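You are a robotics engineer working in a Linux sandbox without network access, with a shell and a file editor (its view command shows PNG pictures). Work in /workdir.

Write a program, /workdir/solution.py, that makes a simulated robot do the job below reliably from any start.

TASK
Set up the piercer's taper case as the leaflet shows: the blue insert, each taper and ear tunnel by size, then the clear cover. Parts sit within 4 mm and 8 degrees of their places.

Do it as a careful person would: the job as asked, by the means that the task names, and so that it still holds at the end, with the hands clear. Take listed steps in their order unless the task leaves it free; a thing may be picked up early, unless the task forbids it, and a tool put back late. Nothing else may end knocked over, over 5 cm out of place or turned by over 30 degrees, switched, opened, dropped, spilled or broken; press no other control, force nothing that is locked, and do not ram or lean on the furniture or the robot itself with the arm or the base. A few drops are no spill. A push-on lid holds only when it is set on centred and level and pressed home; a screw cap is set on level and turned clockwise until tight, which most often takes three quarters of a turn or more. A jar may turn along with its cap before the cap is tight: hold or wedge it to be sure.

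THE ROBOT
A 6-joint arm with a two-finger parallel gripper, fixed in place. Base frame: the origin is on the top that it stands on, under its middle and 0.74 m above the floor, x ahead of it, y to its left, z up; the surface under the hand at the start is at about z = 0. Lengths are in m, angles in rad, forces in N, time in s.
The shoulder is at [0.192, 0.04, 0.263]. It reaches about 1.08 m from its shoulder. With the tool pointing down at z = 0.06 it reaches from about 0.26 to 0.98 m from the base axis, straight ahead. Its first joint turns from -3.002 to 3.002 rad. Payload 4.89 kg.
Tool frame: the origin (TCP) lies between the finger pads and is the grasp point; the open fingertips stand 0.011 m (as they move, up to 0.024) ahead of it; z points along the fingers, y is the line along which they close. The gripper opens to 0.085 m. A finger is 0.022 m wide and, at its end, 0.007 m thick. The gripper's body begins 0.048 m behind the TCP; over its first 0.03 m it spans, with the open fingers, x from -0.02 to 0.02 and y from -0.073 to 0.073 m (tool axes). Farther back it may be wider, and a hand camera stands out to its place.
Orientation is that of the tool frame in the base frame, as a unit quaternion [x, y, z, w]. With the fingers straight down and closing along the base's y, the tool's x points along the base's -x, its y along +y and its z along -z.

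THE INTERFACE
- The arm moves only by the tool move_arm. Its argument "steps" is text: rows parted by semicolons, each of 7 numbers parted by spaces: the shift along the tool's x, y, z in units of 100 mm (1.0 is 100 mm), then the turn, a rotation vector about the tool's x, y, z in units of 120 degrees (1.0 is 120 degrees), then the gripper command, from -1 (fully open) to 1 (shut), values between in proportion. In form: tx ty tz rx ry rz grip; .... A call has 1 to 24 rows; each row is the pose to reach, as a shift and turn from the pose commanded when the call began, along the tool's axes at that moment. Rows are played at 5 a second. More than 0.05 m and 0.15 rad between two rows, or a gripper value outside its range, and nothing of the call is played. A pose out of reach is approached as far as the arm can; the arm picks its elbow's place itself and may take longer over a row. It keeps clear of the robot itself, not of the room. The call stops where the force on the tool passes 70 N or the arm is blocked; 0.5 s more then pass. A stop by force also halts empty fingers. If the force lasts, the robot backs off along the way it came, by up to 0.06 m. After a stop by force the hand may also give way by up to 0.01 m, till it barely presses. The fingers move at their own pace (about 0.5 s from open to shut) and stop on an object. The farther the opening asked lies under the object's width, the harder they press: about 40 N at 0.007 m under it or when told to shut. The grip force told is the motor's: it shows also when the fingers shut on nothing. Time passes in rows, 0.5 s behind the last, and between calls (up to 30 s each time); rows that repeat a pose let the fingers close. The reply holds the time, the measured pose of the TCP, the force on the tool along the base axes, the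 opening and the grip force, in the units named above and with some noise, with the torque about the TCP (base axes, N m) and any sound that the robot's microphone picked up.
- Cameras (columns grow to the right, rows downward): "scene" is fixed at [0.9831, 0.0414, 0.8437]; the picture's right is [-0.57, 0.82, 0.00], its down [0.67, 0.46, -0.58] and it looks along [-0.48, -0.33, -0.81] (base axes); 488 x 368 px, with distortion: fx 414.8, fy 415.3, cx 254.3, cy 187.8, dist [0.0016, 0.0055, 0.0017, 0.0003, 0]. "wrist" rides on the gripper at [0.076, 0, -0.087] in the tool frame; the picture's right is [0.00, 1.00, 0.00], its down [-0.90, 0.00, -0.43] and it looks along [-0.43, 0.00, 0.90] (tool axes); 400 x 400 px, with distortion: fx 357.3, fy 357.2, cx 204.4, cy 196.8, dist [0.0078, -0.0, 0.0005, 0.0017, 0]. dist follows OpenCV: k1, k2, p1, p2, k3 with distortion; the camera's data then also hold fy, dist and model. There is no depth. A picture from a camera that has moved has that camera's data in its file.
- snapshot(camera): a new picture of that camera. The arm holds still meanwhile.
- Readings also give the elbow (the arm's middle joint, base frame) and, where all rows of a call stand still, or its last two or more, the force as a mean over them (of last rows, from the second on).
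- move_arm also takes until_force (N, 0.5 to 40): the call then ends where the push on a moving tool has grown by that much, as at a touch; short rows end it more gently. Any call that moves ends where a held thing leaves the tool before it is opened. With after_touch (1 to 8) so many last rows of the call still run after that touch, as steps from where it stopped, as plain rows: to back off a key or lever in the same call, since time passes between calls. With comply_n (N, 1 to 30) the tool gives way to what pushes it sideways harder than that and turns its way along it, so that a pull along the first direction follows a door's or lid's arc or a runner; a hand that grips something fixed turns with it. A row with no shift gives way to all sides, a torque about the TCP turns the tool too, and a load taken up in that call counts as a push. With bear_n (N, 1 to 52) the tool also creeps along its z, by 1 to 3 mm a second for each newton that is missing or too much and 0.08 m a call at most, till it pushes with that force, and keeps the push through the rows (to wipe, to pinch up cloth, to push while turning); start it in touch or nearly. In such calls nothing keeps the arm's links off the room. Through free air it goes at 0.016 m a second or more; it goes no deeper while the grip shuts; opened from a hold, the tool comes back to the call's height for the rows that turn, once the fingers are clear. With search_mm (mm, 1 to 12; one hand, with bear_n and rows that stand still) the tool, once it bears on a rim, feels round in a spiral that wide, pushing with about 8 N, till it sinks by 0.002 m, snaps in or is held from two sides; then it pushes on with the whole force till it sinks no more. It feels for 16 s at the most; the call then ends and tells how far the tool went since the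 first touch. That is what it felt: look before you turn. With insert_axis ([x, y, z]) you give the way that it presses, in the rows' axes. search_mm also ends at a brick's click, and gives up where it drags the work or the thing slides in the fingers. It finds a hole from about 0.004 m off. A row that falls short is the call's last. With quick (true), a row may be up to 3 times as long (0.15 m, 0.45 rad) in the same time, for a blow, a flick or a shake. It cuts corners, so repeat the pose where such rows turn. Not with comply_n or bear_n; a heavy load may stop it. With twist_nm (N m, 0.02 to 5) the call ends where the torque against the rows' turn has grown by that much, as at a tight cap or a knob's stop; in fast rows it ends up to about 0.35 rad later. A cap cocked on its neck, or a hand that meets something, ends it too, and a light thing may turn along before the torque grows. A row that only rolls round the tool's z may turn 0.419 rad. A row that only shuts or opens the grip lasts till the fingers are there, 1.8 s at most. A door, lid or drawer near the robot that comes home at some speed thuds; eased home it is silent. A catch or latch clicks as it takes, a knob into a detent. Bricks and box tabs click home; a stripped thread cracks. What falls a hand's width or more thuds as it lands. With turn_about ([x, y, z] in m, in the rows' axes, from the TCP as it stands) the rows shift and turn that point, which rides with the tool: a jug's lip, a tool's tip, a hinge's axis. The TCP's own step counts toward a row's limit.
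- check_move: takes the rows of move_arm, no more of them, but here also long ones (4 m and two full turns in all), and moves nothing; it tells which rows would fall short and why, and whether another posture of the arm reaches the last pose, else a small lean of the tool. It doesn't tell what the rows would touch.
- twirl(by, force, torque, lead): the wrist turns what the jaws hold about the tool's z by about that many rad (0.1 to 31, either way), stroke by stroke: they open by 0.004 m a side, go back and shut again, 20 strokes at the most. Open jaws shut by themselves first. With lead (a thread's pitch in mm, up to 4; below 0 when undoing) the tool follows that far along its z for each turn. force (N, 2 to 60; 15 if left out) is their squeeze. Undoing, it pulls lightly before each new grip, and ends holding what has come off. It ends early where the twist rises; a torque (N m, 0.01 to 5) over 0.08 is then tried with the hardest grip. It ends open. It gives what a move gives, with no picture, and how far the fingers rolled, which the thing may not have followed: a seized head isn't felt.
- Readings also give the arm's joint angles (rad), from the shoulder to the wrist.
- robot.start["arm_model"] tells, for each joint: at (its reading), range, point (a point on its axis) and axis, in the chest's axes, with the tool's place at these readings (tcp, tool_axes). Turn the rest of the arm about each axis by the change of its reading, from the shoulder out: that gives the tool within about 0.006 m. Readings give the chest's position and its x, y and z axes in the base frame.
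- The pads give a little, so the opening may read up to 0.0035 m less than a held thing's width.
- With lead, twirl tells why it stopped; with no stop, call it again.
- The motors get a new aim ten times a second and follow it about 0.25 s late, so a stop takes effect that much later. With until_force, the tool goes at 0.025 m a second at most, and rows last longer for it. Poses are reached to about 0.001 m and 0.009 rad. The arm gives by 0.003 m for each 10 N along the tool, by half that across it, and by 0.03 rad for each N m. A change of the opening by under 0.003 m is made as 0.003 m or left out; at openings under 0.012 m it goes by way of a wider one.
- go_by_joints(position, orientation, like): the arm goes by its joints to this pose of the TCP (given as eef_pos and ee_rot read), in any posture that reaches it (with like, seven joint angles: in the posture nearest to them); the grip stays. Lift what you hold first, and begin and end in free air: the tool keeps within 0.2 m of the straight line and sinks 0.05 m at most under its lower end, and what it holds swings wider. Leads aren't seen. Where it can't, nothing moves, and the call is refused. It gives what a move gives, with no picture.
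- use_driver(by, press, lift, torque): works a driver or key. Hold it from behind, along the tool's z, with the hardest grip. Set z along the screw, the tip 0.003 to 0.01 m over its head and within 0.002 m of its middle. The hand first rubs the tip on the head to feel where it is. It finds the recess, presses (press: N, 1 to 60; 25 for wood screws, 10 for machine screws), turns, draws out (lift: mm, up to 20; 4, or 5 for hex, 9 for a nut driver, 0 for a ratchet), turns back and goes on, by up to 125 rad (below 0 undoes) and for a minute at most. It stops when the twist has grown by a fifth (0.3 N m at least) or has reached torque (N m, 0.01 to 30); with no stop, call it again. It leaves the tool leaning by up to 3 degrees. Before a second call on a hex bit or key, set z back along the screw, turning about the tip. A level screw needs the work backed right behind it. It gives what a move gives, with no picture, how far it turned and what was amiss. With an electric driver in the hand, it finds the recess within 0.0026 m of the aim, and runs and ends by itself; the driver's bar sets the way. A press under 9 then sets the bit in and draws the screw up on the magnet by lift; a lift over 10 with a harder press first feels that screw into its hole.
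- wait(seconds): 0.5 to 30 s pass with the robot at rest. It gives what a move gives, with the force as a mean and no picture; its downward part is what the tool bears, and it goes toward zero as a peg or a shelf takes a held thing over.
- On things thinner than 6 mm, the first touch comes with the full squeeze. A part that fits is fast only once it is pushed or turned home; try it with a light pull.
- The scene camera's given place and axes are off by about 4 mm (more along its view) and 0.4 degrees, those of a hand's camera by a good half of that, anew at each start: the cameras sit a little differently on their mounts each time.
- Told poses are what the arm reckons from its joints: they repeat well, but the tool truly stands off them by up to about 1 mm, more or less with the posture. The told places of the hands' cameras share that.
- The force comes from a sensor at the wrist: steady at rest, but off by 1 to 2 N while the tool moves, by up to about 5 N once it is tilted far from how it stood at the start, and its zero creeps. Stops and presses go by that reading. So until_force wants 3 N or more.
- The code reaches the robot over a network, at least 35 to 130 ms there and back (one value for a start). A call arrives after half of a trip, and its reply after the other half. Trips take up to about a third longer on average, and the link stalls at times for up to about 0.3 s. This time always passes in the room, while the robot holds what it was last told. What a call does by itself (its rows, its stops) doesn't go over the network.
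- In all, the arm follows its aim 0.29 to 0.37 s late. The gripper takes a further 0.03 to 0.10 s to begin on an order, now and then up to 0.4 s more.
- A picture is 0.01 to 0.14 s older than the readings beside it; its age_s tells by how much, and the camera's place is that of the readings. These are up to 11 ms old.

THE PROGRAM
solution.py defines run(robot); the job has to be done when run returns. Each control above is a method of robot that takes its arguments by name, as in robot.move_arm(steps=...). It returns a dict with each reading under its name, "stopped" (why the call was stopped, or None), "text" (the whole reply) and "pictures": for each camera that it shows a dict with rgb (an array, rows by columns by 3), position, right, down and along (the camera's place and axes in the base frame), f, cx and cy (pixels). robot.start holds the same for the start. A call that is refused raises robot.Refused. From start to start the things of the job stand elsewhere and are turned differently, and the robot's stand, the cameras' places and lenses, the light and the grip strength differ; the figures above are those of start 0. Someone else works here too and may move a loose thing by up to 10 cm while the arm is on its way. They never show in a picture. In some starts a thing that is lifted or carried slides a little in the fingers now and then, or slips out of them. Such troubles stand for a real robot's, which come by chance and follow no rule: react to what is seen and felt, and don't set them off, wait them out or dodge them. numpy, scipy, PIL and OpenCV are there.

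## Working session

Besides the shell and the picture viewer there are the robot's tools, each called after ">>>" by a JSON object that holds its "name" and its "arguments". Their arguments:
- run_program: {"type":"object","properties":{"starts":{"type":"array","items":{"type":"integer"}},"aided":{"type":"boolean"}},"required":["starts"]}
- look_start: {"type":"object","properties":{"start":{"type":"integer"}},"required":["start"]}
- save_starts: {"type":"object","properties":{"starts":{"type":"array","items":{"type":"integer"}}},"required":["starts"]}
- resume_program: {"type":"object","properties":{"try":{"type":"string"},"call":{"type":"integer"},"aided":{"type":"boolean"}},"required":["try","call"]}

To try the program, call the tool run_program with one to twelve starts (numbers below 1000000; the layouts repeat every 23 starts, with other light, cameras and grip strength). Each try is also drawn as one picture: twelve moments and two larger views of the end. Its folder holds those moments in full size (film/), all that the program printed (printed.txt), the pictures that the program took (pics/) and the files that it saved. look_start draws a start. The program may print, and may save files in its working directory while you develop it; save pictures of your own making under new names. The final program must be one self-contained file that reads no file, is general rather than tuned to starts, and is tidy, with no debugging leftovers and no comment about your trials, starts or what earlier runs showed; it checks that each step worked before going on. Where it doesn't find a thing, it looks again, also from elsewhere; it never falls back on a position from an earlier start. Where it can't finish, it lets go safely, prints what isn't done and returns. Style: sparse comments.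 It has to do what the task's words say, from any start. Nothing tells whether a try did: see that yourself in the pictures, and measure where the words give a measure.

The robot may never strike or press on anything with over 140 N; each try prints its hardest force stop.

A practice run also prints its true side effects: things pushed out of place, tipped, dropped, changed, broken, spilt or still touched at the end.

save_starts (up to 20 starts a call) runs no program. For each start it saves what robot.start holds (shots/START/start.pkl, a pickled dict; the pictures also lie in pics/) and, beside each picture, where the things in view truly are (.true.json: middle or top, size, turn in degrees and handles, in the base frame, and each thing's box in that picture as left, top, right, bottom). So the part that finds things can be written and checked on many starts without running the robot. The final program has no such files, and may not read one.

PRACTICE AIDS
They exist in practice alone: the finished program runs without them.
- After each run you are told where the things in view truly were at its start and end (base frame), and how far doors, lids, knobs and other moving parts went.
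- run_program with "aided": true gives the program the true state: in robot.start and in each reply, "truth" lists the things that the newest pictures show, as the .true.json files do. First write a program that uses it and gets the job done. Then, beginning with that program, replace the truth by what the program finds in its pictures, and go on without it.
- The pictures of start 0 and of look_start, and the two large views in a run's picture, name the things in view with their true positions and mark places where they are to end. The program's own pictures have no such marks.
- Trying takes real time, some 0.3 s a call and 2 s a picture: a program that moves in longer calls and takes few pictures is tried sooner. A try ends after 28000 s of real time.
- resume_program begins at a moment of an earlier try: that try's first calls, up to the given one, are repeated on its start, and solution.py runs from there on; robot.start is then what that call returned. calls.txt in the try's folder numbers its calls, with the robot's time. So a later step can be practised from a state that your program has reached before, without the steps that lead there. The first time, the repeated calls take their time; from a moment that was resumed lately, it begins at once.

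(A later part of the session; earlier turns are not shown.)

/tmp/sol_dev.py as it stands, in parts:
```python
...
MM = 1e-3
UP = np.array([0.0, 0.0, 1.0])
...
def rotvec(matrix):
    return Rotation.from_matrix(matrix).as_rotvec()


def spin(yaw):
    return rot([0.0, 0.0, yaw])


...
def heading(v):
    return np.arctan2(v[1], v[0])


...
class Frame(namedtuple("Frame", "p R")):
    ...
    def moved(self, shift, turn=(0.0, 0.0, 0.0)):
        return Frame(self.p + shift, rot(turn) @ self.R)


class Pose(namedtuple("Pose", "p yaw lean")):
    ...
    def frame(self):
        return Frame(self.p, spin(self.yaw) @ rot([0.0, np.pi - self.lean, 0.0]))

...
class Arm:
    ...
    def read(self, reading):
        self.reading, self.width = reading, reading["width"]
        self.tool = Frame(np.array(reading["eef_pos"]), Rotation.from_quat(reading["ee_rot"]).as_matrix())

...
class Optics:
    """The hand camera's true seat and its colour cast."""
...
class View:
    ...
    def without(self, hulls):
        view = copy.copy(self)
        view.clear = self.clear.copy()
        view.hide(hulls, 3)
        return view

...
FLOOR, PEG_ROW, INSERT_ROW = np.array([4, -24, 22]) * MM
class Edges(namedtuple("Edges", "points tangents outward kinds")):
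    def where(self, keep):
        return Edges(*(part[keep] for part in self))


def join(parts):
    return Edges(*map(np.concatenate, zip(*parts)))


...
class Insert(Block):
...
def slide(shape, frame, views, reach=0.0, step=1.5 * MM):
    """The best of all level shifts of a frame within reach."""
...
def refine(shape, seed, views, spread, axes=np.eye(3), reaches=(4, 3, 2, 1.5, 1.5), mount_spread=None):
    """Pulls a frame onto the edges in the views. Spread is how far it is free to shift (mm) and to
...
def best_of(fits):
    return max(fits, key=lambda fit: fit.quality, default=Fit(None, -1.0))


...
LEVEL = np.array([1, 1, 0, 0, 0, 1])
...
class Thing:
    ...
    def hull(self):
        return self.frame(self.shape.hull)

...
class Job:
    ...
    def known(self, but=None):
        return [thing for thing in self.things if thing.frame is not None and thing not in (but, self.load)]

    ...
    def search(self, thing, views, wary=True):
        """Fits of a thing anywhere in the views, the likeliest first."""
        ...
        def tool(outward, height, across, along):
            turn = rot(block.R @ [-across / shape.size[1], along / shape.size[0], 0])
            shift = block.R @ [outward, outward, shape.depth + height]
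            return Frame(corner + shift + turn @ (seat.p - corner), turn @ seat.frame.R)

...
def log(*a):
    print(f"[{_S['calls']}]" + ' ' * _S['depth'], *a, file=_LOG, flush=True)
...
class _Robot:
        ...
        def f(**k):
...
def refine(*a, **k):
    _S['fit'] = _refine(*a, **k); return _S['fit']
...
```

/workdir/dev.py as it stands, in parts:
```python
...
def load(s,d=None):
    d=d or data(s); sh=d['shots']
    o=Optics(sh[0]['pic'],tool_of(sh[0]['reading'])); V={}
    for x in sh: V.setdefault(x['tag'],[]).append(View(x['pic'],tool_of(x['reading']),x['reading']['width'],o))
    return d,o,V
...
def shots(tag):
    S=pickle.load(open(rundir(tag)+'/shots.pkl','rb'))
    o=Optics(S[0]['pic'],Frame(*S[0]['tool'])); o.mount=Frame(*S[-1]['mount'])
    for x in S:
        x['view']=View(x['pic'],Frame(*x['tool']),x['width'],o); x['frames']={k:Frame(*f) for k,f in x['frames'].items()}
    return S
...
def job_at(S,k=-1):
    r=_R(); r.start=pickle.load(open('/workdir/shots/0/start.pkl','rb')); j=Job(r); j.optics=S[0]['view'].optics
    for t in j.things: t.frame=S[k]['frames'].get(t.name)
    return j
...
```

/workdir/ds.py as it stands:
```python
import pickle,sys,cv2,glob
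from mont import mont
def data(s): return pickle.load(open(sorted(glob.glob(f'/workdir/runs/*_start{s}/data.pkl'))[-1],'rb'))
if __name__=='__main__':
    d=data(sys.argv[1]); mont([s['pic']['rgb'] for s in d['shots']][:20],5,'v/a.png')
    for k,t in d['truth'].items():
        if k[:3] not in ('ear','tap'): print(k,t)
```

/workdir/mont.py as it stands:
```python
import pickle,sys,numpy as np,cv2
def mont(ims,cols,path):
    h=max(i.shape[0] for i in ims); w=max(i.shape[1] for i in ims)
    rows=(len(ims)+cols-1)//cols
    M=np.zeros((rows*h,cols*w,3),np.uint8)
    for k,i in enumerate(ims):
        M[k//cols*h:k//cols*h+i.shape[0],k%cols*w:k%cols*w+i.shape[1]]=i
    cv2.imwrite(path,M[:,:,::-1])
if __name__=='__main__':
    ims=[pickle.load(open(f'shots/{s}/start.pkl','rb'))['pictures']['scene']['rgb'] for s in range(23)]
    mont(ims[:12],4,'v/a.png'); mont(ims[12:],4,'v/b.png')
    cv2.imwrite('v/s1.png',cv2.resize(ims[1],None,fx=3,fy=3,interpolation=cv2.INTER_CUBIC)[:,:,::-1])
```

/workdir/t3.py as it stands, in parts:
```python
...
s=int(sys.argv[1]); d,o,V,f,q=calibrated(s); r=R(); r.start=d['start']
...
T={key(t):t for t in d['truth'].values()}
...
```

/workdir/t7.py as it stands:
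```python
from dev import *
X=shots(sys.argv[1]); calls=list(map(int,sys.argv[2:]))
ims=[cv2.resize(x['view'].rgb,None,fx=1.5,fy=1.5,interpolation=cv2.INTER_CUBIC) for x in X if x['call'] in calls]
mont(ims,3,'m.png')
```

```bash
cd /workdir && sed -n 40,60p runs/015_start8/log.txt | cut -c1-170; sed -n 188,197p runs/015_start8/log.txt | cut -c1-170
```

```text
[52]   chose (642.7,-155.4,33.2) yaw -95 lean -0 gap 6.5
[54]   hold q 0.54 [-1.  -0.1 29.3] lean -0.2 w 38.0 (642.6,-156.1,135.0) yaw 85.0 tilt 0.2 err [ 0.6 -1.1 -0. ] true yaw 85.0 tilt 0
[54]   track case True q 0.83 (664.7,-157.5,7.0) yaw 84.7 tilt 0.0 err [ 0.7 -0.5  0. ] true yaw 85.0 tilt 0
[56]   hold q 0.66 [-1.  -0.1 29.4] lean -0.2 w 38.0 (642.7,-155.7,51.5) yaw 84.6 tilt 0.1 err [-0.3 -1.7 -0.5] true yaw 85.0 tilt 0
[56]   track case True q 0.81 (664.6,-158.2,7.0) yaw 84.7 tilt 0.0 err [ 0.6 -1.2  0. ] true yaw 85.0 tilt 0
[58]   hold q 0.75 [-0.9 -0.1 29.4] lean -0.3 w 38.0 (642.1,-155.6,22.6) yaw 84.6 tilt 0.1 err [ 0.1 -1.6 -0.4] true yaw 85.0 tilt 0
[58]   track case True q 0.79 (664.8,-158.1,7.0) yaw 84.7 tilt 0.0 err [ 0.8 -1.1  0. ] true yaw 85.0 tilt 0
[63]   tucked [-0.6, 1.0, 2.4] [-0.38, -0.09, 0.05]
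[64]   feel True off [-0.2  0.7  2.1] mrad [-4.2 -3.1  2.9] F [-0.3, 1.0, 0.4] T [0.09, -0.09, 0.01]
[66]   press 45 -0.7 [-0.1, 0.9, 0.2]
[67]   opening 44.0 -> 44.4 0.1
[68]   released
[74]  track case True q 0.81 (664.6,-155.7,7.0) yaw 84.7 tilt 0.0 err [ 0.6 -0.7  0. ] true yaw 85.0 tilt 0
[74]   settle insert q 0.84 (643.0,-155.0,14.0) yaw 84.4 tilt 1.7 err [ 1. -1.  0.] true yaw 85.0 tilt 1
[74]  seated insert False q 0.84 (642.9,-156.2,11.0) yaw 84.5 tilt 0.4 err [ 0.9 -2.2 -3. ] true yaw 85.0 tilt 1 off [-2.5 -0.5 -0.5]
[74]  TROUBLE in install : the insert does not stay in its place
[74] install insert t=137.5 cpu=31
[80]  track case True q 0.82 (664.5,-155.9,7.0) yaw 84.7 tilt 0.0 err [ 0.5 -0.9  0. ] true yaw 85.0 tilt 0
[80]   settle insert q 0.84 (643.0,-155.2,13.8) yaw 84.4 tilt 1.5 err [ 1.  -1.2 -0.2] true yaw 85.0 tilt 1
[80]  seated insert False q 0.84 (642.9,-156.2,11.0) yaw 84.5 tilt 0.4 err [ 0.9 -2.2 -3. ] true yaw 85.0 tilt 1 off [-2.3 -0.6 -0.5]
[86]   settle insert q 0.84 (643.1,-155.0,13.9) yaw 84.4 tilt 1.5 err [ 1.1 -1.  -0.1] true yaw 85.0 tilt 1
[264] install 20 mm taper t=465.8 cpu=43
[270]   settle 20 mm taper q 0.59 (813.4,-135.7,43.1) tilt 1 err [ 0.4 -0.7  1.1] true tilt 0
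[270]  located 20 mm taper (813.4,-135.7,43.1) tilt 1 err [ 0.4 -0.7  1.1] true tilt 0
[270]  pick 20 mm taper t=476.1 cpu=43
[270]   chose (813.6,-135.7,42.7) yaw -0 lean 0 gap 32.7
[273]   track 20 mm taper True q 0.43 (813.5,-135.9,43.1) tilt 1 err [ 0.5 -0.9  1.1] true tilt 0
[275]   feel False off [ 0.  -0.4 -0.7] mrad [8. 6. 6.] F [-0.2, 0.3, 0.4] T [-0.04, -0.04, 0.02]
[276]   opening 0.0 -> 21.2 35.0
[277]  place 20 mm taper t=488.5 cpu=44
[277]   chose (650.9,-67.5,44.7) yaw -96 lean -1 gap 15.1
```

View /workdir/runs/015_start8/film.png

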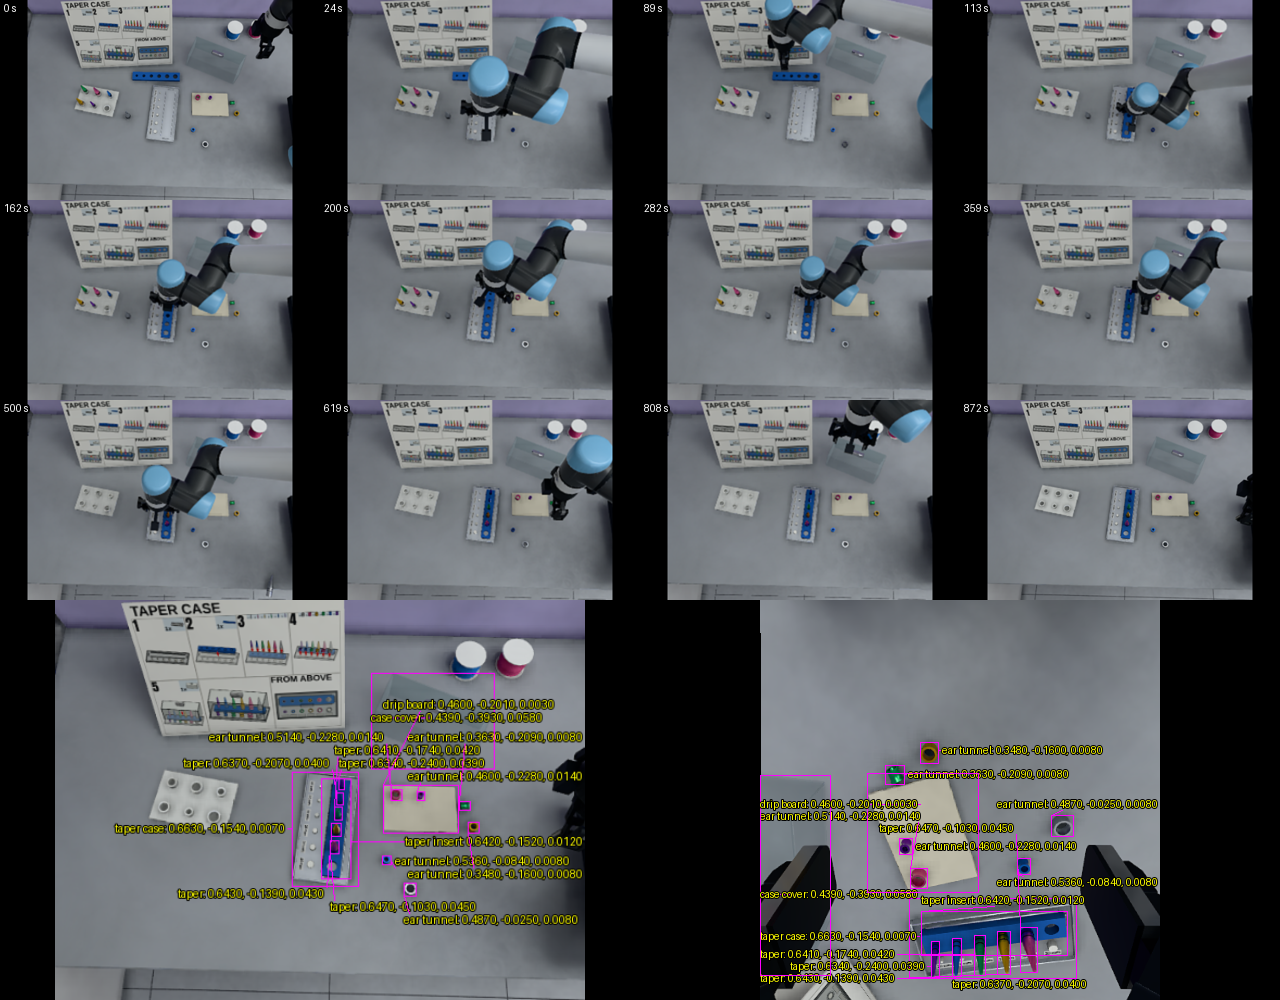

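```bash
cd /workdir && grep -h -B2 "press 45" runs/015_*/log.txt | grep -v "^--" | cut -c1-110 | paste - - - | awk '{$1=$1};1' | sed 's/mrad.*T \[[^]]*\]//' | cut -c1-200; grep -h "press 10" runs/015_*/log.txt | cut -c1-60
```

```text
[78] tucked [-4.2, -1.3, 5.1] [0.03, -0.16, 0.0] [79] feel True off [-0.2 -0.2 2.3]  [81] press 45 -4.2 [1.9, -2.0, -1.7]
[63] tucked [-1.4, 0.1, 2.9] [-0.29, -0.07, 0.03] [64] feel True off [-0.1 -0.1 2.1]  [66] press 45 1.9 [-0.1, -1.1, 0.3]
[73] tucked [-1.1, 0.2, 3.2] [-0.15, 0.03, -0.05] [74] feel True off [-0.2 0.2 1.7]  [76] press 45 0.7 [0.6, -1.6, 0.6]
[78] feel True off [0.5 0. 2.2]  [79] STOP stopped in row 6: the force on the tool passed its limit at 70 N (the readings are from after the [80] press 45 -1.7 [0.2, 0.0, 0.6]
[63] tucked [-0.2, 0.3, 2.7] [0.14, -0.02, 0.25] [64] feel True off [0.1 0.1 1.5]  [66] press 45 -2.2 [2.3, -2.0, 0.2]
[63] tucked [-0.9, 0.4, 1.9] [-0.13, -0.29, 0.02] [64] feel True off [-0.4 -0.1 2. ]  [66] press 45 -2.4 [-0.6, 0.1, 0.2]
[62] tucked [-0.5, -0.2, 0.6] [-0.02, 0.23, 0.15] [63] feel True off [-0. 0.5 2.2]  [65] press 45 -2.1 [2.3, -0.8, 1.1]
[63] tucked [-1.9, 1.7, 0.5] [-0.18, 0.19, -0.03] [64] feel False off [-0.3 0.3 1.8]  [66] press 45 -2.6 [1.9, -1.6, 1.2]
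[62] tucked [-1.3, 0.9, 0.3] [0.11, 0.17, 0.01] [63] feel True off [-0.8 0.3 2.2]  [65] press 45 -2.5 [1.6, -1.7, 0.9]
[62] tucked [1.2, -0.4, 2.3] [-0.05, -0.32, -0.02] [63] feel True off [-0.3 -0.4 2.1]  [65] press 45 -2.3 [0.7, 0.1, 1.0]
[62] tucked [2.1, -0.8, 0.9] [0.23, 0.01, -0.01] [63] feel True off [ 0.5 -0.3 1.8]  [65] press 45 -2.7 [1.2, -1.6, 0.4]
[63] tucked [-0.6, 1.0, 2.4] [-0.38, -0.09, 0.05] [64] feel True off [-0.2 0.7 2.1]  [66] press 45 -0.7 [-0.1, 0.9, 0.2]
[104] tucked [-1.3, 1.4, 2.8] [-0.35, -0.05, -0.02] [105] feel True off [-0.3 0.8 2. ]  [107] press 45 -1.5 [-1.1, 0.3, 2.4]
[64] tucked [0.3, 1.1, 3.1] [-0.25, 0.19, -0.01] [65] feel True off [0.2 0.7 1. ]  [67] press 45 -2.5 [0.1, 0.2, 1.1]
[600]   press 10 1.4 [0.1, 0.1, -0.7]
[757]   press 10 0.2 [-0.3, -1.8, -1.0]
[596]   press 10 1.3 [0.0, -0.3, -2.8]
[740]   press 10 0.2 [0.1, -0.6, -2.8]
[494]   press 10 0.0 [-0.3, -0.2, -3.1]
[469]   press 10 1.1 [1.2, 0.1, -2.8]
[519]   press 10 0.3 [0.8, 0.3, -2.7]
[661]   press 10 0.3 [1.2, 1.0, 0.7]
[509]   press 10 1.2 [-1.1, 0.1, -1.6]
[717]   press 10 0.1 [0.0, -0.5, -2.0]
```

```bash
cd /workdir && sed -n '/^\[315\]  located/,/^\[400\]/p' runs/015_start9/log.txt | cut -c1-175 | grep -v "track insert True" | head -60
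```

```text
[315]  located 18 mm taper (814.0,-132.9,8.2) tilt 99 err [0.  0.1 0.2] true tilt 99
[315]  pick 18 mm taper t=580.5 cpu=65
[315]   chose (808.3,-126.4,27.1) yaw 131 lean 35 gap 11.2
[319]   track 18 mm taper True q 0.57 (814.2,-132.9,8.2) tilt 99 err [0.2 0.1 0.2] true tilt 99
[321]   feel False off [-0.  -0.1 -0.3] mrad [4.6 7.4 2.7] F [-1.0, -0.6, -0.4] T [0.13, -0.09, -0.1]
[322]   opening 0.0 -> 19.4 37.7
[323]  chose (614.9,8.6,28.9) yaw 30 lean -65 gap 17.3
[326]  feel True off [-0.4  0.   2.9] mrad [ 1.   0.9 -2.5] F [0.4, -0.4, -4.1] T [-0.25, 0.54, -0.05]
[327]  opening 25.4 -> 25.2 0.1
[328]  released
[328] install 18 mm taper t=612.3 cpu=66
[334]   settle 18 mm taper q 0.55 (599.0,-0.4,40.2) tilt 0 err [-0.   0.6 -0.8] true tilt 0
[334]  located 18 mm taper (599.0,-0.4,40.2) tilt 0 err [-0.   0.6 -0.8] true tilt 0
[334]  pick 18 mm taper t=623.6 cpu=66
[334]   chose (599.0,-0.4,41.4) yaw -150 lean 0 gap 31.2
[337]   track 18 mm taper True q 0.52 (598.7,-0.8,40.2) tilt 0 err [-0.3  0.2 -0.8] true tilt 0
[339]   feel False off [ 0.1  0.4 -0.1] mrad [4.8 5.4 1.6] F [0.4, -0.2, -0.1] T [0.04, 0.04, -0.03]
[340]   opening 0.0 -> 19.4 37.9
[341]  place 18 mm taper t=636.0 cpu=67
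[341]   chose (647.9,-141.5,45.3) yaw -118 lean -0 gap 17.1
[343]   hold q 0.17 [-0.9 -0.  41.3] lean -0.7 w 19.4 (647.6,-141.5,167.5) tilt 0 err [-0.4 -0.5 -0.5] true tilt 0
[345]   hold q 0.16 [-1.1 -0.  41.3] lean -1.0 w 19.4 (647.6,-141.5,94.3) tilt 0 err [-0.4 -0.5 -0.7] true tilt 1
[347]   hold q 0.37 [-2.2 -0.  42.8] lean -1.3 w 19.4 (647.2,-142.3,63.6) tilt 0 err [-0.8 -1.3 -2.4] true tilt 1
[349]   feel True off [-0.2  0.  13.2] mrad [ 2.7 -0.4 -0.4] F [0.3, 0.1, 0.6] T [-0.04, 0.02, -0.02]
[351]   hold q 0.34 [-2.4 -0.1 42.8] lean -1.4 w 19.4 (648.2,-141.1,65.0) tilt 0 err [-0.8 -1.1 -2. ] true tilt 2
[353]   feel True off [-0.4 -0.1 13.1] mrad [ 2.7 -2.4 -1.4] F [-0.2, -0.2, 0.5] T [0.02, -0.05, 0.0]
[355]   hold q 0.40 [-3.3 -0.  44.3] lean -1.6 w 19.4 (646.6,-142.2,63.9) tilt 0 err [-1.4 -2.2 -3.1] true tilt 2
[357]   feel True off [ 0.5 -0.7 11.5] mrad [ 5.8  2.  -0.3] F [-0.4, -0.1, 1.1] T [-0.02, -0.06, -0.02]
[359]   hold q 0.41 [-3.3  0.  44.3] lean -1.5 w 19.4 (646.7,-141.0,65.0) tilt 0 err [-1.3 -2.  -4. ] true tilt 2
[361]   feel True off [ 0.4 -0.4 11.5] mrad [-6.5  1.1 -1.5] F [0.1, -0.8, 0.8] T [0.1, 0.0, -0.02]
[363]   hold q 0.41 [-3.3  0.  44.3] lean -1.3 w 19.4 (647.2,-141.0,65.4) tilt 0 err [-1.8 -2.  -3.6] true tilt 2
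[365]   feel True off [ 0.3 -0.4 11.7] mrad [ 2.1 -3.  -3.1] F [0.1, -0.5, 0.3] T [0.08, 0.0, -0.02]
[367]   hold q 0.39 [-3.3  0.1 44.3] lean -1.2 w 19.4 (647.0,-141.1,64.7) tilt 1 err [-1.  -2.1 -3.3] true tilt 2
[369]   feel True off [ 0.7 -0.1 11.5] mrad [-3.1 -3.3 -0.4] F [0.1, 0.1, 0.0] T [-0.03, -0.02, -0.01]
[371]   hold q 0.40 [-3.3  0.1 44.3] lean -1.0 w 19.4 (646.3,-141.5,65.3) tilt 1 err [-1.7 -2.5 -3.7] true tilt 2
[373]   feel True off [ 0.2 -0.3  9.9] mrad [ 3.1  0.3 -0.4] F [-0.2, -0.6, -1.2] T [0.02, 0.02, -0.02]
[375]   hold q 0.41 [-3.2  0.1 44.3] lean -0.9 w 19.4 (647.2,-141.0,65.4) tilt 0 err [-1.8 -2.  -3.6] true tilt 2
[377]   feel True off [ 0.6 -0.1 11.6] mrad [ 3.1  2.2 -0.4] F [-0.1, -0.2, 0.0] T [0.04, -0.05, 0.0]
[377]   TROUBLE in place : the 18 mm taper does not go in
[378] chose (537.8,-98.8,44.3) yaw -30 lean -1 gap 34.1
[381] feel False off [ 0.1 -0.6  0.4] mrad [ 0.3  0.6 -3.6] F [0.6, 0.5, -0.6] T [-0.07, 0.07, 0.0]
[382] opening 25.4 -> 25.2 0.0
[383] released
[383] install 20 mm taper t=689.4 cpu=68
[389]   settle 20 mm taper q 0.62 (886.0,-104.7,10.3) tilt 90 err [-0.   0.3 -0.7] true tilt 90
[389]  located 20 mm taper (886.0,-104.7,10.3) tilt 90 err [-0.   0.3 -0.7] true tilt 90
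[389]  pick 20 mm taper t=700.8 cpu=69
[389]   chose (882.6,-115.4,27.9) yaw -107 lean 30 gap 15.2
[393]   track 20 mm taper True q 0.58 (885.4,-105.1,10.3) tilt 90 err [-0.6 -0.1 -0.7] true tilt 90
[395]   feel False off [ 0.2  0.3 -0.4] mrad [0.3 1.4 1.4] F [1.2, -0.2, -1.1] T [-0.06, 0.18, -0.08]
[396]   opening 0.0 -> 21.2 37.8
[397]  chose (615.0,8.7,30.9) yaw 30 lean -60 gap 19.0
[401]  feel True off [-0.1  0.1  2.4] mrad [-1.2  5.7 -7.3] F [-0.4, -0.4, -3.9] T [-0.2, 0.43, -0.01]
[402]  opening 27.2 -> 27.4 0.0
[403]  released
[403] install 20 mm taper t=734.4 cpu=70
[409]   settle 20 mm taper q 0.50 (600.2,0.5,41.6) tilt 0 err [ 0.2 -0.5 -0.4] true tilt 0
[409]  located 20 mm taper (600.2,0.5,41.6) tilt 0 err [ 0.2 -0.5 -0.4] true tilt 0
[409]  pick 20 mm taper t=745.5 cpu=70
[409]   chose (600.2,0.5,41.3) yaw -150 lean 0 gap 31.3
```

```bash
cd /workdir && cat slides.py; cat > t16.py <<'EOF'
# collect in-hand sightings
from dev import *
out=[]
for d in sorted(glob.glob('runs/015_*'))+sorted(glob.glob('runs/012_*')):
    X=shots(d.split('/')[-1]); first=None
    for k,x in enumerate(X):
        if not x['load']: first=None; continue
        if 'sight' not in x['stack']: continue
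        if first is None: first=Frame(*x['held']); n=0
        nxt=X[k+1]
        out.append(dict(run=d[5:],call=x['call'],load=x['load'],n=n,first=tuple(first),held=x['held'],pic=x['pic'],tool=x['tool'],width=x['width'],mount=x['mount'],casts=X[0]['view'].optics.casts[:12],
            truth={k:v for k,v in x['truth'].items() if k in (x['load'],'case','insert')},after={k:tuple(v) for k,v in nxt['frames'].items() if k in ('case','insert')})); n+=1
pickle.dump(out,open('cache/holds.pkl','wb')); print(len(out))
EOF
python3 t16.py
```

```text
from dev import *
import re
# true in-hand centre over the carry, against the one at the grip
for d in sorted(sum((glob.glob(f'runs/{t}*') for t in sys.argv[1:]),[])):
    S=pickle.load(open(d+'/shots.pkl','rb')); last=None; out=[]
    for x in S:
        if not x['load']: last=None; continue
        t=x['truth'].get(x['load']); 
        if not t: continue
        tool=Frame(*x['tool']); c=tool.inv()(np.array(t['centre']))*1e3
        held=Frame(*x['held']); e=held(t['size'][2]/2*UP)*1e3
        if last is None: ref=e; out.append(f"\n  [{x['call']}] {x['load']:17s} lean {np.degrees(np.arccos(-tool.R[2,2])):.0f}")
        dlt=c-ref
        if last is None or np.abs(dlt-last).max()>1.5: out.append(f" | {dlt[0]:.1f} {dlt[2]:.1f} t{t['tilt']}"); last=dlt
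    print(d,''.join(out))
651
```

```bash
cd /workdir && cat > t17.py <<'EOF'
from dev import *
H=pickle.load(open('cache/holds.pkl','rb'))
r=type('R',(),{})(); r.start=pickle.load(open('shots/0/start.pkl','rb')); T={t.name:t for t in Job(r).things}
rows=[]
for h in H:
    th=T[h['load']]; sh=th.shape; tool=Frame(*h['tool']); o=Optics(h['pic'],tool); o.mount=Frame(*h['mount']); o.casts=list(h['casts'])
    v=View(h['pic'],tool,h['width'],o); first=Frame(*h['first']); frame=tool@first
    top=sh.length if sh.round else sh.hull[:,2].max()
    g=th.guide.name; ge=Frame(*h['after'][g])(T[g].shape.size[2]/2*UP)-h['truth'][g]['centre']
    t=h['truth'][h['load']]
    L=spin(heading(tool.R[:,0]*[1,1,0]+1e-9))
    true=L.T@(np.array(t['centre'])+ge*[1,1,0]-frame(top/2*UP))*1e3
    spread=(1,0.3,0.2,0,1 if sh.round else .1,0 if sh.round else .3)
    same=refine(sh,frame,[v],spread,tool.R,reaches=(3,2,1.5,1.5))
    dzs=np.r_[-10:6:0.5]; qs=[slide(sh,frame.moved(dz*MM*UP),[v]).quality for dz in dzs]
    zf=refine(sh,frame.moved(dzs[np.argmax(qs)]*MM*UP),[v],(0.1,0.3,2,0,0.3,0),L,reaches=(3,2,1.5,1.5))
    d=lambda f:L.T@(f.frame(top/2*UP)-frame(top/2*UP))*1e3
    rows.append(dict(run=h['run'],call=h['call'],load=h['load'],n=h['n'],true=true,tilt=t['tilt'],same=d(same),qs=same.quality,z=d(zf),qz=zf.quality,pitch=np.degrees(rotvec(frame.R.T@same.frame.R)[1]),lean=np.degrees(np.arccos(-tool.R[2,2])),dzq=qs))
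pickle.dump(rows,open('cache/holdrows.pkl','wb'))
EOF
python3 t17.py; cat > t18.py <<'EOF'
import pickle,numpy as np
np.set_printoptions(precision=1,suppress=True,linewidth=200)
R=pickle.load(open('cache/holdrows.pkl','rb'))
for kind in ('taper','tunnel','insert','cover'):
  for n in (0,1,2):
    r=[x for x in R if x['load'].endswith(kind) and x['n']==n]
    t=np.array([x['true'] for x in r]); s=np.array([x['same'] for x in r]); ok=np.abs(t[:,2])<1.6
    print(kind,n,len(r),'true off mean',t[ok].mean(0),'sd',t[ok].std(0),'| same-true mean',(s-t)[ok].mean(0),'sd',(s-t)[ok].std(0),'max',np.abs(s-t)[ok].max(0),'| corr x mean',s[ok,0].mean().round(2),'sd',s[ok,0].std().round(2), 'q',np.mean([x['qs'] for x in r]).round(2))
for x in R:
    if x['n']==2 and (abs(x['true'][2])>1.5 or abs(x['true'][0])>1.5 or abs(x['same'][0])>1.1 or abs(x['z'][2])>2): print(x['run'],x['call'],x['load'],'lean %.0f'%x['lean'],'true',x['true'],x['tilt'],'same',x['same'],'%.2f'%x['qs'],'z',x['z'],'%.2f'%x['qz'])
EOF
python3 t18.py
```

```text
taper 0 92 true off mean [0.3 0.1 0.3] sd [0.5 0.5 0.4] | same-true mean [-0.9 -0.1 -0.3] sd [0.5 0.5 0.4] max [1.8 1.4 1.4] | corr x mean -0.58 sd 0.23 q 0.39
taper 1 92 true off mean [-0.  -0.   0.4] sd [0.5 0.5 0.4] | same-true mean [-0.6 -0.  -0.3] sd [0.5 0.5 0.4] max [1.6 1.2 1.5] | corr x mean -0.58 sd 0.25 q 0.37
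taper 2 92 true off mean [0.1 0.1 0.4] sd [0.7 0.4 0.5] | same-true mean [-0.6 -0.1 -0.4] sd [0.7 0.4 0.5] max [2.8 1.4 1.4] | corr x mean -0.57 sd 0.31 q 0.37
tunnel 0 74 true off mean [0.2 0.1 0.1] sd [0.6 0.4 0.4] | same-true mean [-0.4 -0.1 -0. ] sd [0.6 0.4 0.4] max [1.6 1.1 1.1] | corr x mean -0.2 sd 0.29 q 0.35
tunnel 1 74 true off mean [0.  0.  0.1] sd [0.5 0.4 0.4] | same-true mean [-0.3 -0.1 -0.1] sd [0.5 0.4 0.4] max [1.3 1.  1.2] | corr x mean -0.29 sd 0.32 q 0.47
tunnel 2 74 true off mean [0.  0.  0.1] sd [0.5 0.4 0.4] | same-true mean [-0.3 -0.1 -0.1] sd [0.5 0.4 0.4] max [2.  1.4 1.3] | corr x mean -0.29 sd 0.32 q 0.44
insert 0 17 true off mean [ 0.4 -0.   0. ] sd [0.5 0.3 0.4] | same-true mean [-0.7 -0.  -0.2] sd [0.5 0.4 0.3] max [1.6 0.7 0.8] | corr x mean -0.31 sd 0.32 q 0.63
insert 1 17 true off mean [ 0.3 -0.2  0.1] sd [0.5 0.4 0.3] | same-true mean [-0.6  0.1 -0.2] sd [0.4 0.4 0.3] max [1.2 0.9 1. ] | corr x mean -0.28 sd 0.32 q 0.69
insert 2 17 true off mean [ 0.3 -0.1  0.1] sd [0.5 0.5 0.3] | same-true mean [-0.4  0.1 -0.2] sd [0.4 0.4 0.3] max [1.1 0.8 0.6] | corr x mean -0.09 sd 0.3 q 0.81
cover 0 10 true off mean [ 0.8 -0.   0.1] sd [0.4 0.4 0.3] | same-true mean [-0.8  0.  -0.1] sd [0.4 0.5 0.3] max [1.3 0.8 0.6] | corr x mean -0.01 sd 0.31 q 0.68
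cover 1 10 true off mean [ 0.8 -0.1  0.2] sd [0.7 0.4 0.3] | same-true mean [-0.8  0.1 -0.1] sd [0.6 0.5 0.3] max [1.9 1.  0.7] | corr x mean -0.0 sd 0.31 q 0.69
cover 2 10 true off mean [ 0.6 -0.1  0.1] sd [0.6 0.6 0.3] | same-true mean [-0.6  0.1 -0. ] sd [0.5 0.7 0.3] max [1.5 1.3 0.6] | corr x mean -0.01 sd 0.31 q 0.68
015_start0 73 insert lean 0 true [-0.6 -0.1 -2.1] 1 same [ 1.4  0.3 -0.3] 0.76 z [ 0.   0.1 -2.6] 0.79
015_start1 190 16 mm taper lean 0 true [ 0.6  0.8 -2.1] 1 same [ 0.7 -0.2 -0. ] 0.29 z [-0.  -0.1 -1.3] 0.32
015_start10 108 10 mm taper lean 0 true [ 0.1 -0.3  0.9] 0 same [-1.2  0.1  0. ] 0.27 z [-0.   0.1  1.9] 0.27
015_start10 261 20 mm taper lean 0 true [-2.8  0.1 -1.3] 0 same [ 0.   0.  -0.1] 0.62 z [-0.   0.  -0.1] 0.60
015_start10 353 14 mm ear tunnel lean 15 true [-0.5  0.8  0. ] 0 same [-0.5 -0.1 -0.1] -0.01 z [-0.   0.  -6.9] 0.05
015_start11 307 16 mm taper lean 5 true [0.1 0.1 0.1] 1 same [-1.  -0.2 -0.1] 0.31 z [-0.  -0.2  2.3] 0.24
015_start11 400 20 mm taper lean 0 true [-2.4 -0.7  0.6] 0 same [-0.6 -0.4  0. ] 0.59 z [-0.  -0.4  1. ] 0.61
015_start11 602 14 mm ear tunnel lean 15 true [ 0.1 -0.1 -0.2] 0 same [-0.1  0.  -0. ] 0.02 z [-0.  0. -9.] 0.06
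015_start2 180 16 mm taper lean 10 true [ 0.4  0.3 -1.2] 0 same [ 1.2 -0.1 -0.2] 0.35 z [-0.  -0.1 -1.6] 0.32
015_start8 134 10 mm taper lean 5 true [ 0.2 -0.2  1.3] 1 same [-1.5  0.1  0.2] 0.31 z [-0.   0.1  2.1] 0.28
015_start9 709 cover lean 0 true [ 1.7  0.6 -0. ] 0 same [ 0.7 -0.1  0. ] 0.65 z [-0.  -0.  -0.9] 0.64
012_start1 235 10 mm ear tunnel lean 5 true [-0.5  0.3  1.5] 0 same [-1.7  0.   0.2] 0.52 z [-0.  -0.   2.2] 0.51
012_start1 314 14 mm ear tunnel lean 10 true [ 1.5 -0.4  1.1] 10 same [-0.4 -0.   0.1] 0.39 z [ 0.  -0.   0.7] 0.39
012_start1 453 18 mm ear tunnel lean 0 true [0.9 0.3 2.5] 0 same [-1.5  0.   0.1] 0.51 z [ 0.  -0.   2.2] 0.53
012_start9 84 10 mm taper lean 1 true [0.2 0.  1.6] 1 same [-0.8 -0.   0. ] 0.35 z [-0.   0.2  1.1] 0.34/workdir/t17.py:18: RuntimeWarning: invalid value encountered in arccos
  rows.append(dict(run=h['run'],call=h['call'],load=h['load'],n=h['n'],true=true,tilt=t['tilt'],same=d(same),qs=same.quality,z=d(zf),qz=zf.quality,pitch=np.degrees(rotvec(frame.R.T@same.frame.R)[1]),lean=np.degrees(np.arccos(-tool.R[2,2])),dzq=qs))
```

```bash
cd /workdir && grep -A12 "place 20 mm taper" runs/015_start10/log.txt | cut -c1-150; grep -A14 "place 20 mm taper" runs/015_start11/log.txt | cut -c1-150; for s in 0 1 2 3 4 5 6 7 8 9 10 11; do echo -n "$s: "; awk '/ place /{n=$0; c=0} /feel True/{if(n ~ /taper|tunnel/) c++} /released/{if(n!="" && c>0) {split(n,a," "); printf "%s %s %s:%d  ", a[3],a[4],a[5],c}; n=""}' runs/015_start$s/log.txt; echo; done; python3 t7.py 015_start10 257 259 261
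```

```text
[255]  place 20 mm taper t=452.9 cpu=46
[255]   chose (694.0,-149.8,45.1) yaw 115 lean 1 gap 17.8
[257]   hold q 0.56 [-0.3 -0.1 41.2] lean -0.0 w 21.5 (694.2,-149.9,170.0) tilt 0 err [ 0.2 -0.9  1. ] true tilt 0
[257]   track insert True q 0.53 (658.0,-71.4,11.5) yaw -65.3 tilt 0.0 err [-0.  -0.4 -0.5] true yaw -65.0 tilt 0
[259]   hold q 0.61 [-0.7 -0.1 41.2] lean -0.6 w 21.5 (693.8,-149.2,95.4) tilt 1 err [-0.2 -0.2  1.4] true tilt 0
[259]   track insert True q 0.61 (658.0,-70.8,11.5) yaw -65.3 tilt 0.0 err [-0.   0.2 -0.5] true yaw -65.0 tilt 0
[261]   hold q 0.60 [-1.  -0.1 41.3] lean -1.0 w 21.5 (694.2,-149.3,67.2) tilt 1 err [ 0.2 -0.3  1.2] true tilt 0
[261]   track insert True q 0.51 (657.0,-68.6,11.5) yaw -65.3 tilt 0.0 err [-1.   2.4 -0.5] true yaw -65.0 tilt 0
[263]   feel True off [-0.3 -0.3 16.3] mrad [ 0.3  1.2 -2.6] F [0.5, -0.4, 0.2] T [0.03, 0.01, 0.03]
[265]   hold q 0.62 [-1.1 -0.1 41.3] lean -1.7 w 21.5 (693.7,-146.7,66.9) tilt 1 err [-0.3 -0.7  0.9] true tilt 0
[265]   track insert True q 0.57 (658.3,-71.6,11.5) yaw -65.3 tilt 0.0 err [ 0.3 -0.6 -0.5] true yaw -65.0 tilt 0
[267]   feel False off [-0.6  0.   1.4] mrad [-2.7 -3.4  1.8] F [-0.1, -0.2, 1.4] T [0.08, 0.07, 0.04]
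[268]   opening 27.5 -> 27.5 0.1
[394]  place 20 mm taper t=704.6 cpu=96
[394]   chose (648.4,-180.6,45.1) yaw 105 lean 0 gap 17.3
[396]   hold q 0.60 [-0.   0.4 41.1] lean 0.2 w 21.5 (648.1,-180.2,169.9) tilt 0 err [-0.9  1.8 -0.1] true tilt 0
[396]   track insert True q 0.55 (625.7,-97.5,11.5) yaw -74.8 tilt 0.0 err [-0.3  0.5 -0.5] true yaw -75.0 tilt 0
[398]   hold q 0.59 [ 0.5  0.4 39.6] lean -0.2 w 21.5 (648.4,-181.2,96.6) tilt 1 err [-0.6 -0.2  0.6] true tilt 0
[398]   track insert True q 0.58 (625.6,-97.3,11.5) yaw -74.8 tilt 0.0 err [-0.4  0.7 -0.5] true yaw -75.0 tilt 0
[400]   hold q 0.60 [ 0.4  0.4 39.7] lean -0.5 w 21.5 (647.8,-180.6,66.8) tilt 0 err [-0.2  0.4  0.8] true tilt 0
[400]   track insert True q 0.51 (624.8,-95.1,11.5) yaw -74.7 tilt 0.0 err [-1.2  2.9 -0.5] true yaw -75.0 tilt 0
[402]   feel True off [ 0.4  0.1 16.4] mrad [-0.4 -6.6  2.2] F [0.3, 0.2, 0.5] T [0.01, 0.08, 0.0]
[404]   hold q 0.57 [ 0.3  0.4 39.7] lean -0.8 w 21.5 (647.9,-178.0,66.8) tilt 0 err [-0.1  0.   0.8] true tilt 1
[404]   track insert True q 0.52 (624.2,-92.5,11.5) yaw -74.7 tilt 0.0 err [-1.8  5.5 -0.5] true yaw -75.0 tilt 0
[406]   feel True off [-0.4  0.2 16.6] mrad [-1.9  0.4  2.1] F [0.7, 0.2, 0.7] T [-0.03, 0.06, 0.0]
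[408]   hold q 0.55 [ 0.2  0.4 39.7] lean -0.9 w 21.5 (646.4,-175.0,66.4) tilt 0 err [-0.6  0.   0.4] true tilt 1
[408]   track insert True q 0.49 (624.7,-94.4,11.5) yaw -74.7 tilt 0.0 err [-1.3  3.6 -0.5] true yaw -75.0 tilt 0
[410]   feel True off [ 0.3 -1.  16.5] mrad [-1.9 -0.9  2.1] F [0.1, 0.0, 0.3] T [-0.03, -0.01, -0.01]
0: 20 mm taper:1  
1: 14 mm taper:1  16 mm taper:1  
2: 20 mm taper:2  
3: 14 mm taper:1  18 mm taper:2  20 mm taper:1  14 mm ear:1  16 mm ear:1  20 mm ear:1  
4: 18 mm taper:2  
5: 10 mm taper:2  12 mm taper:1  16 mm taper:1  
6: 10 mm taper:1  14 mm taper:1  18 mm taper:2  
7: 10 mm taper:1  12 mm taper:1  18 mm taper:2  
8: 
9: 10 mm taper:1  12 mm taper:1  14 mm taper:6  16 mm taper:6  20 mm taper:2  10 mm ear:1  
10: 16 mm taper:1  18 mm taper:2  20 mm taper:1  12 mm ear:1  
11: 16 mm taper:7  18 mm taper:3  20 mm taper:3  14 mm taper:2  
```

View /workdir/m.png

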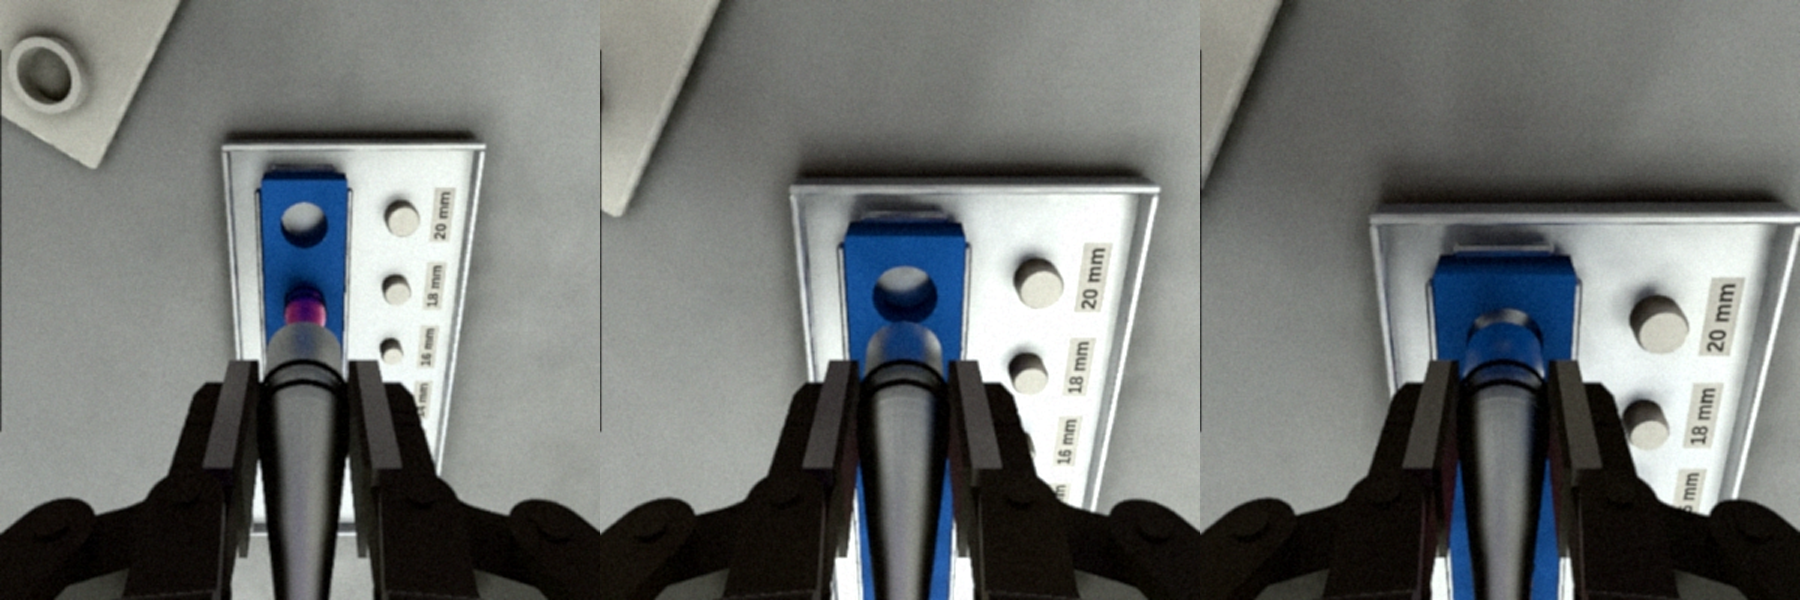

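```bash
cd /workdir && for s in 0 1 2 3 4 5 6 7 8 9 10 11; do echo -n "$s: "; python3 - <<EOF
import re
n=None;o=[]
for l in open('runs/015_start$s/log.txt'):
    m=re.search(r' place (.*) t=',l)
    if m: n=m.group(1); c=0
    m=re.search(r'feel True off \[([^\]]*)\]',l)
    if m and n and float(m.group(1).split()[2])>6: c+=1
    if ('released' in l or 'TROUBLE' in l) and n:
        if c: o.append(f'{n}:{c}')
        n=None
print(o)
EOF
done
cat > t19.py <<'EOF'
from dev import *
r=type('R',(),{})(); r.start=pickle.load(open('shots/0/start.pkl','rb'))
class Lined(Case):
    def __init__(s):
        super().__init__(); s.insert=Insert(); s.tint=s.insert.tint; s.home=np.array([0,INSERT_ROW,FLOOR])
        s.marks=s.marks.where(np.any(np.abs(s.marks.points-s.home)[:,:2]>s.insert.high[:2]+.008,1))
    def edges(s,eye):
        e=s.insert.edges(eye-s.home); return join([s.marks,e._replace(points=e.points+s.home)])
LC=Lined(); res=[]
for d in sorted(glob.glob('runs/015_*')):
    X=shots(d.split('/')[-1]); first=None
    for k,x in enumerate(X):
        if not x['load']: first=None; continue
        if 'sight' not in x['stack'] or x['load'] in ('insert',): continue
        if first is None: first=Frame(*x['held']); n=0; state={}
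        j=job_at(X,k); T={t.name:t for t in j.things}; j.load=T[x['load']]; sh=j.load.shape; tool=Frame(*x['tool'])
        for t in j.things: t.placed=t.name in x['placed']
        v=x['view'].without([tool(first(sh.hull))]) if sh.round else x['view']
        reach,spread=(8*MM,2*LEVEL) if n==0 else (2*MM,LEVEL*(1,1,0,0,0,.3))
        top=sh.length if sh.round else sh.hull[:,2].max()
        le=(tool@first)(top/2*UP)-x['truth'][x['load']]['centre']; row={}
        for name,th,shape in (('insert',j.insert,j.insert.shape),('case',j.case,j.case.shape),('joint',j.case,LC)):
            old=th.shape; th.shape=shape; keep={t.name:t.frame for t in j.things}
            if name in state: th.frame=state[name]
            views=[v.without([o.hull for o in j.known() if o.shape.round or (name=='case' and o is j.insert)])]
            turns=np.radians([0,-1.5,1.5] if n==0 else [0])
            rough=best_of(slide(shape,th.frame.moved(0,t*UP),views,reach,MM) for t in turns)
            fit=refine(shape,rough.frame,views,spread,reaches=(3,2,1.5,1.5)); state[name]=fit.frame
            th.shape=old
            for t in j.things: t.frame=keep[t.name]
            ins=fit.frame if name=='insert' else fit.frame@j.insert.home
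            e=(ins(7.5*MM*UP)-x['truth']['insert']['centre']-le)
            row[name]=np.r_[(ins.R.T@e)[:2]*1e3,fit.quality]
        res.append((d[5:],x['call'],x['load'],n,row,abs(le[2]))); n+=1
pickle.dump(res,open('cache/joint.pkl','wb'))
for kind in ('taper','tunnel','cover'):
  for n in (0,1,2):
    for name in ('insert','case','joint'):
        a=np.array([r[4][name] for r in res if r[2].endswith(kind) and r[3]==n])
        print(kind,n,name,len(a),'mean',a.mean(0),'sd',a.std(0),'max',np.abs(a[:,:2]).max(0),'qmin',a[:,2].min().round(2))
EOF
python3 t19.py
```

```text
0: []
1: []
2: ['20 mm taper:2']
3: ['18 mm taper:2', '20 mm taper:1', '20 mm ear tunnel:1']
4: ['18 mm taper:2']
5: ['10 mm taper:2', '12 mm taper:1', 'cover:1']
6: ['10 mm taper:1', '14 mm taper:1', '18 mm taper:2']
7: ['18 mm taper:2']
8: []
9: ['10 mm taper:1', '12 mm taper:1', '14 mm taper:6', '16 mm taper:6', '18 mm taper:8', '20 mm taper:2']
10: ['18 mm taper:2', '20 mm taper:1']
11: ['16 mm taper:7', '18 mm taper:3', '20 mm taper:3', '14 mm taper:2']
taper 0 insert 72 mean [0.36 0.11 0.75] sd [0.52 0.51 0.06] max [1.59 1.35] qmin 0.53
taper 0 case 72 mean [0.73 0.39 0.8 ] sd [0.6  0.63 0.03] max [2.5  1.72] qmin 0.73
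taper 0 joint 72 mean [0.63 0.36 0.81] sd [0.55 0.6  0.03] max [2.21 1.78] qmin 0.74
taper 1 insert 72 mean [0.07 0.04 0.76] sd [0.48 0.49 0.06] max [1.4  1.22] qmin 0.58
taper 1 case 72 mean [0.47 0.22 0.79] sd [0.57 0.62 0.03] max [2.   1.41] qmin 0.72
taper 1 joint 72 mean [0.39 0.19 0.81] sd [0.52 0.57 0.03] max [1.88 1.3 ] qmin 0.74
taper 2 insert 72 mean [0.14 0.12 0.7 ] sd [0.67 0.41 0.08] max [2.78 0.99] qmin 0.51
taper 2 case 72 mean [0.51 0.25 0.78] sd [0.56 0.57 0.03] max [1.98 1.45] qmin 0.68
taper 2 joint 72 mean [0.45 0.22 0.79] sd [0.53 0.52 0.03] max [1.94 1.24] qmin 0.69
tunnel 0 insert 65 mean [-0.15  1.01  0.53] sd [0.66 1.31 0.05] max [1.66 6.02] qmin 0.36
tunnel 0 case 65 mean [0.27 0.2  0.81] sd [0.55 0.72 0.04] max [1.59 1.65] qmin 0.72
tunnel 0 joint 65 mean [0.25 0.21 0.78] sd [0.54 0.71 0.04] max [1.56 1.64] qmin 0.66
tunnel 1 insert 65 mean [-0.3   1.49  0.36] sd [1.22 1.63 0.07] max [3.04 7.62] qmin 0.21
tunnel 1 case 65 mean [0.22 0.33 0.79] sd [0.56 0.71 0.03] max [1.48 1.91] qmin 0.71
tunnel 1 joint 65 mean [0.21 0.33 0.75] sd [0.55 0.71 0.04] max [1.51 1.91] qmin 0.64
tunnel 2 insert 65 mean [-0.35  1.78  0.24] sd [1.66 1.55 0.07] max [4.31 6.66] qmin 0.08
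tunnel 2 case 65 mean [0.24 0.34 0.75] sd [0.56 0.65 0.03] max [1.64 1.87] qmin 0.64
tunnel 2 joint 65 mean [0.24 0.34 0.72] sd [0.55 0.66 0.04] max [1.65 1.87] qmin 0.61
cover 0 insert 10 mean [0.43 0.25 0.52] sd [1.19 0.45 0.03] max [2.1  0.91] qmin 0.46
cover 0 case 10 mean [0.53 0.47 0.8 ] sd [1.14 0.67 0.03] max [2.34 1.32] qmin 0.73
cover 0 joint 10 mean [0.54 0.44 0.75] sd [1.12 0.63 0.03] max [2.31 1.25] qmin 0.7
cover 1 insert 10 mean [0.8  0.01 0.44] sd [1.64 0.47 0.03] max [3.57 0.89] qmin 0.38
cover 1 case 10 mean [0.55 0.19 0.77] sd [1.13 0.69 0.05] max [1.81 1.34] qmin 0.69
cover 1 joint 10 mean [0.57 0.17 0.73] sd [1.13 0.66 0.03] max [1.84 1.27] qmin 0.68
cover 2 insert 10 mean [1.07 0.07 0.4 ] sd [1.69 0.48 0.03] max [3.5  0.83] qmin 0.35
cover 2 case 10 mean [0.59 0.22 0.7 ] sd [0.89 0.66 0.05] max [1.76 1.14] qmin 0.61
cover 2 joint 10 mean [0.61 0.21 0.67] sd [0.89 0.63 0.03] max [1.77 1.09] qmin 0.61
```

```bash
cd /workdir && python3 - <<'EOF'
s=open('t19.py').read()
s=s.replace("LC=Lined(); res=[]","""class Sunk(Insert):
    def __init__(s,z): super().__init__(); s.low=s.low+z*MM*UP
LC=Lined(); LC.insert=Sunk(3.5); S3=Sunk(3.5); S5=Sunk(5); res=[]""")
s=s.replace("(('insert',j.insert,j.insert.shape),('case',j.case,j.case.shape),('joint',j.case,LC))","(('insert',j.insert,S3),('insert5',j.insert,S5),('joint',j.case,LC))")
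s=s.replace("name=='insert'","name[:6]=='insert'").replace("('insert','case','joint')","('insert','insert5','joint')").replace("x['load'] in ('insert',)","not x['load'].endswith('taper')").replace("('taper','tunnel','cover')","('taper',)")
s+="""
for size in range(10,22,2):
    for name in ('insert','joint'):
        a=np.array([r[4][name] for r in res if r[2]==f'{size} mm taper' and r[3]==2]); print(size,name,a.mean(0),a.std(0))
"""
open('t19b.py','w').write(s)
EOF
python3 t19b.py
```

```text
taper 0 insert 72 mean [0.3  0.11 0.75] sd [0.6  0.51 0.06] max [1.81 1.35] qmin 0.54
taper 0 insert5 72 mean [0.31 0.11 0.75] sd [0.57 0.51 0.06] max [1.59 1.35] qmin 0.54
taper 0 joint 72 mean [0.63 0.36 0.81] sd [0.55 0.6  0.03] max [2.21 1.78] qmin 0.74
taper 1 insert 72 mean [0.01 0.04 0.77] sd [0.75 0.48 0.05] max [3.77 1.22] qmin 0.61
taper 1 insert5 72 mean [-0.01  0.04  0.77] sd [0.76 0.48 0.05] max [3.23 1.22] qmin 0.64
taper 1 joint 72 mean [0.39 0.19 0.81] sd [0.52 0.57 0.03] max [1.88 1.26] qmin 0.74
taper 2 insert 72 mean [0.14 0.12 0.7 ] sd [0.64 0.41 0.08] max [2.24 0.98] qmin 0.52
taper 2 insert5 72 mean [0.14 0.12 0.69] sd [0.62 0.41 0.08] max [2.13 0.98] qmin 0.51
taper 2 joint 72 mean [0.44 0.22 0.79] sd [0.52 0.52 0.03] max [1.94 1.24] qmin 0.69
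10 insert [0.25 0.14 0.73] [0.5  0.48 0.07]
10 joint [0.4  0.22 0.78] [0.49 0.56 0.02]
12 insert [0.47 0.27 0.7 ] [0.35 0.38 0.06]
12 joint [0.59 0.35 0.8 ] [0.42 0.51 0.02]
14 insert [0.31 0.06 0.75] [0.43 0.3  0.04]
14 joint [0.58 0.16 0.81] [0.63 0.41 0.03]
16 insert [0.03 0.07 0.75] [0.47 0.39 0.04]
16 joint [0.27 0.18 0.8 ] [0.63 0.5  0.02]
18 insert [0.02 0.16 0.69] [0.5  0.43 0.04]
18 joint [0.4  0.26 0.79] [0.39 0.58 0.03]
20 insert [-0.26  0.03  0.55] [1.08 0.44 0.02]
20 joint [0.42 0.13 0.74] [0.46 0.51 0.03]
```

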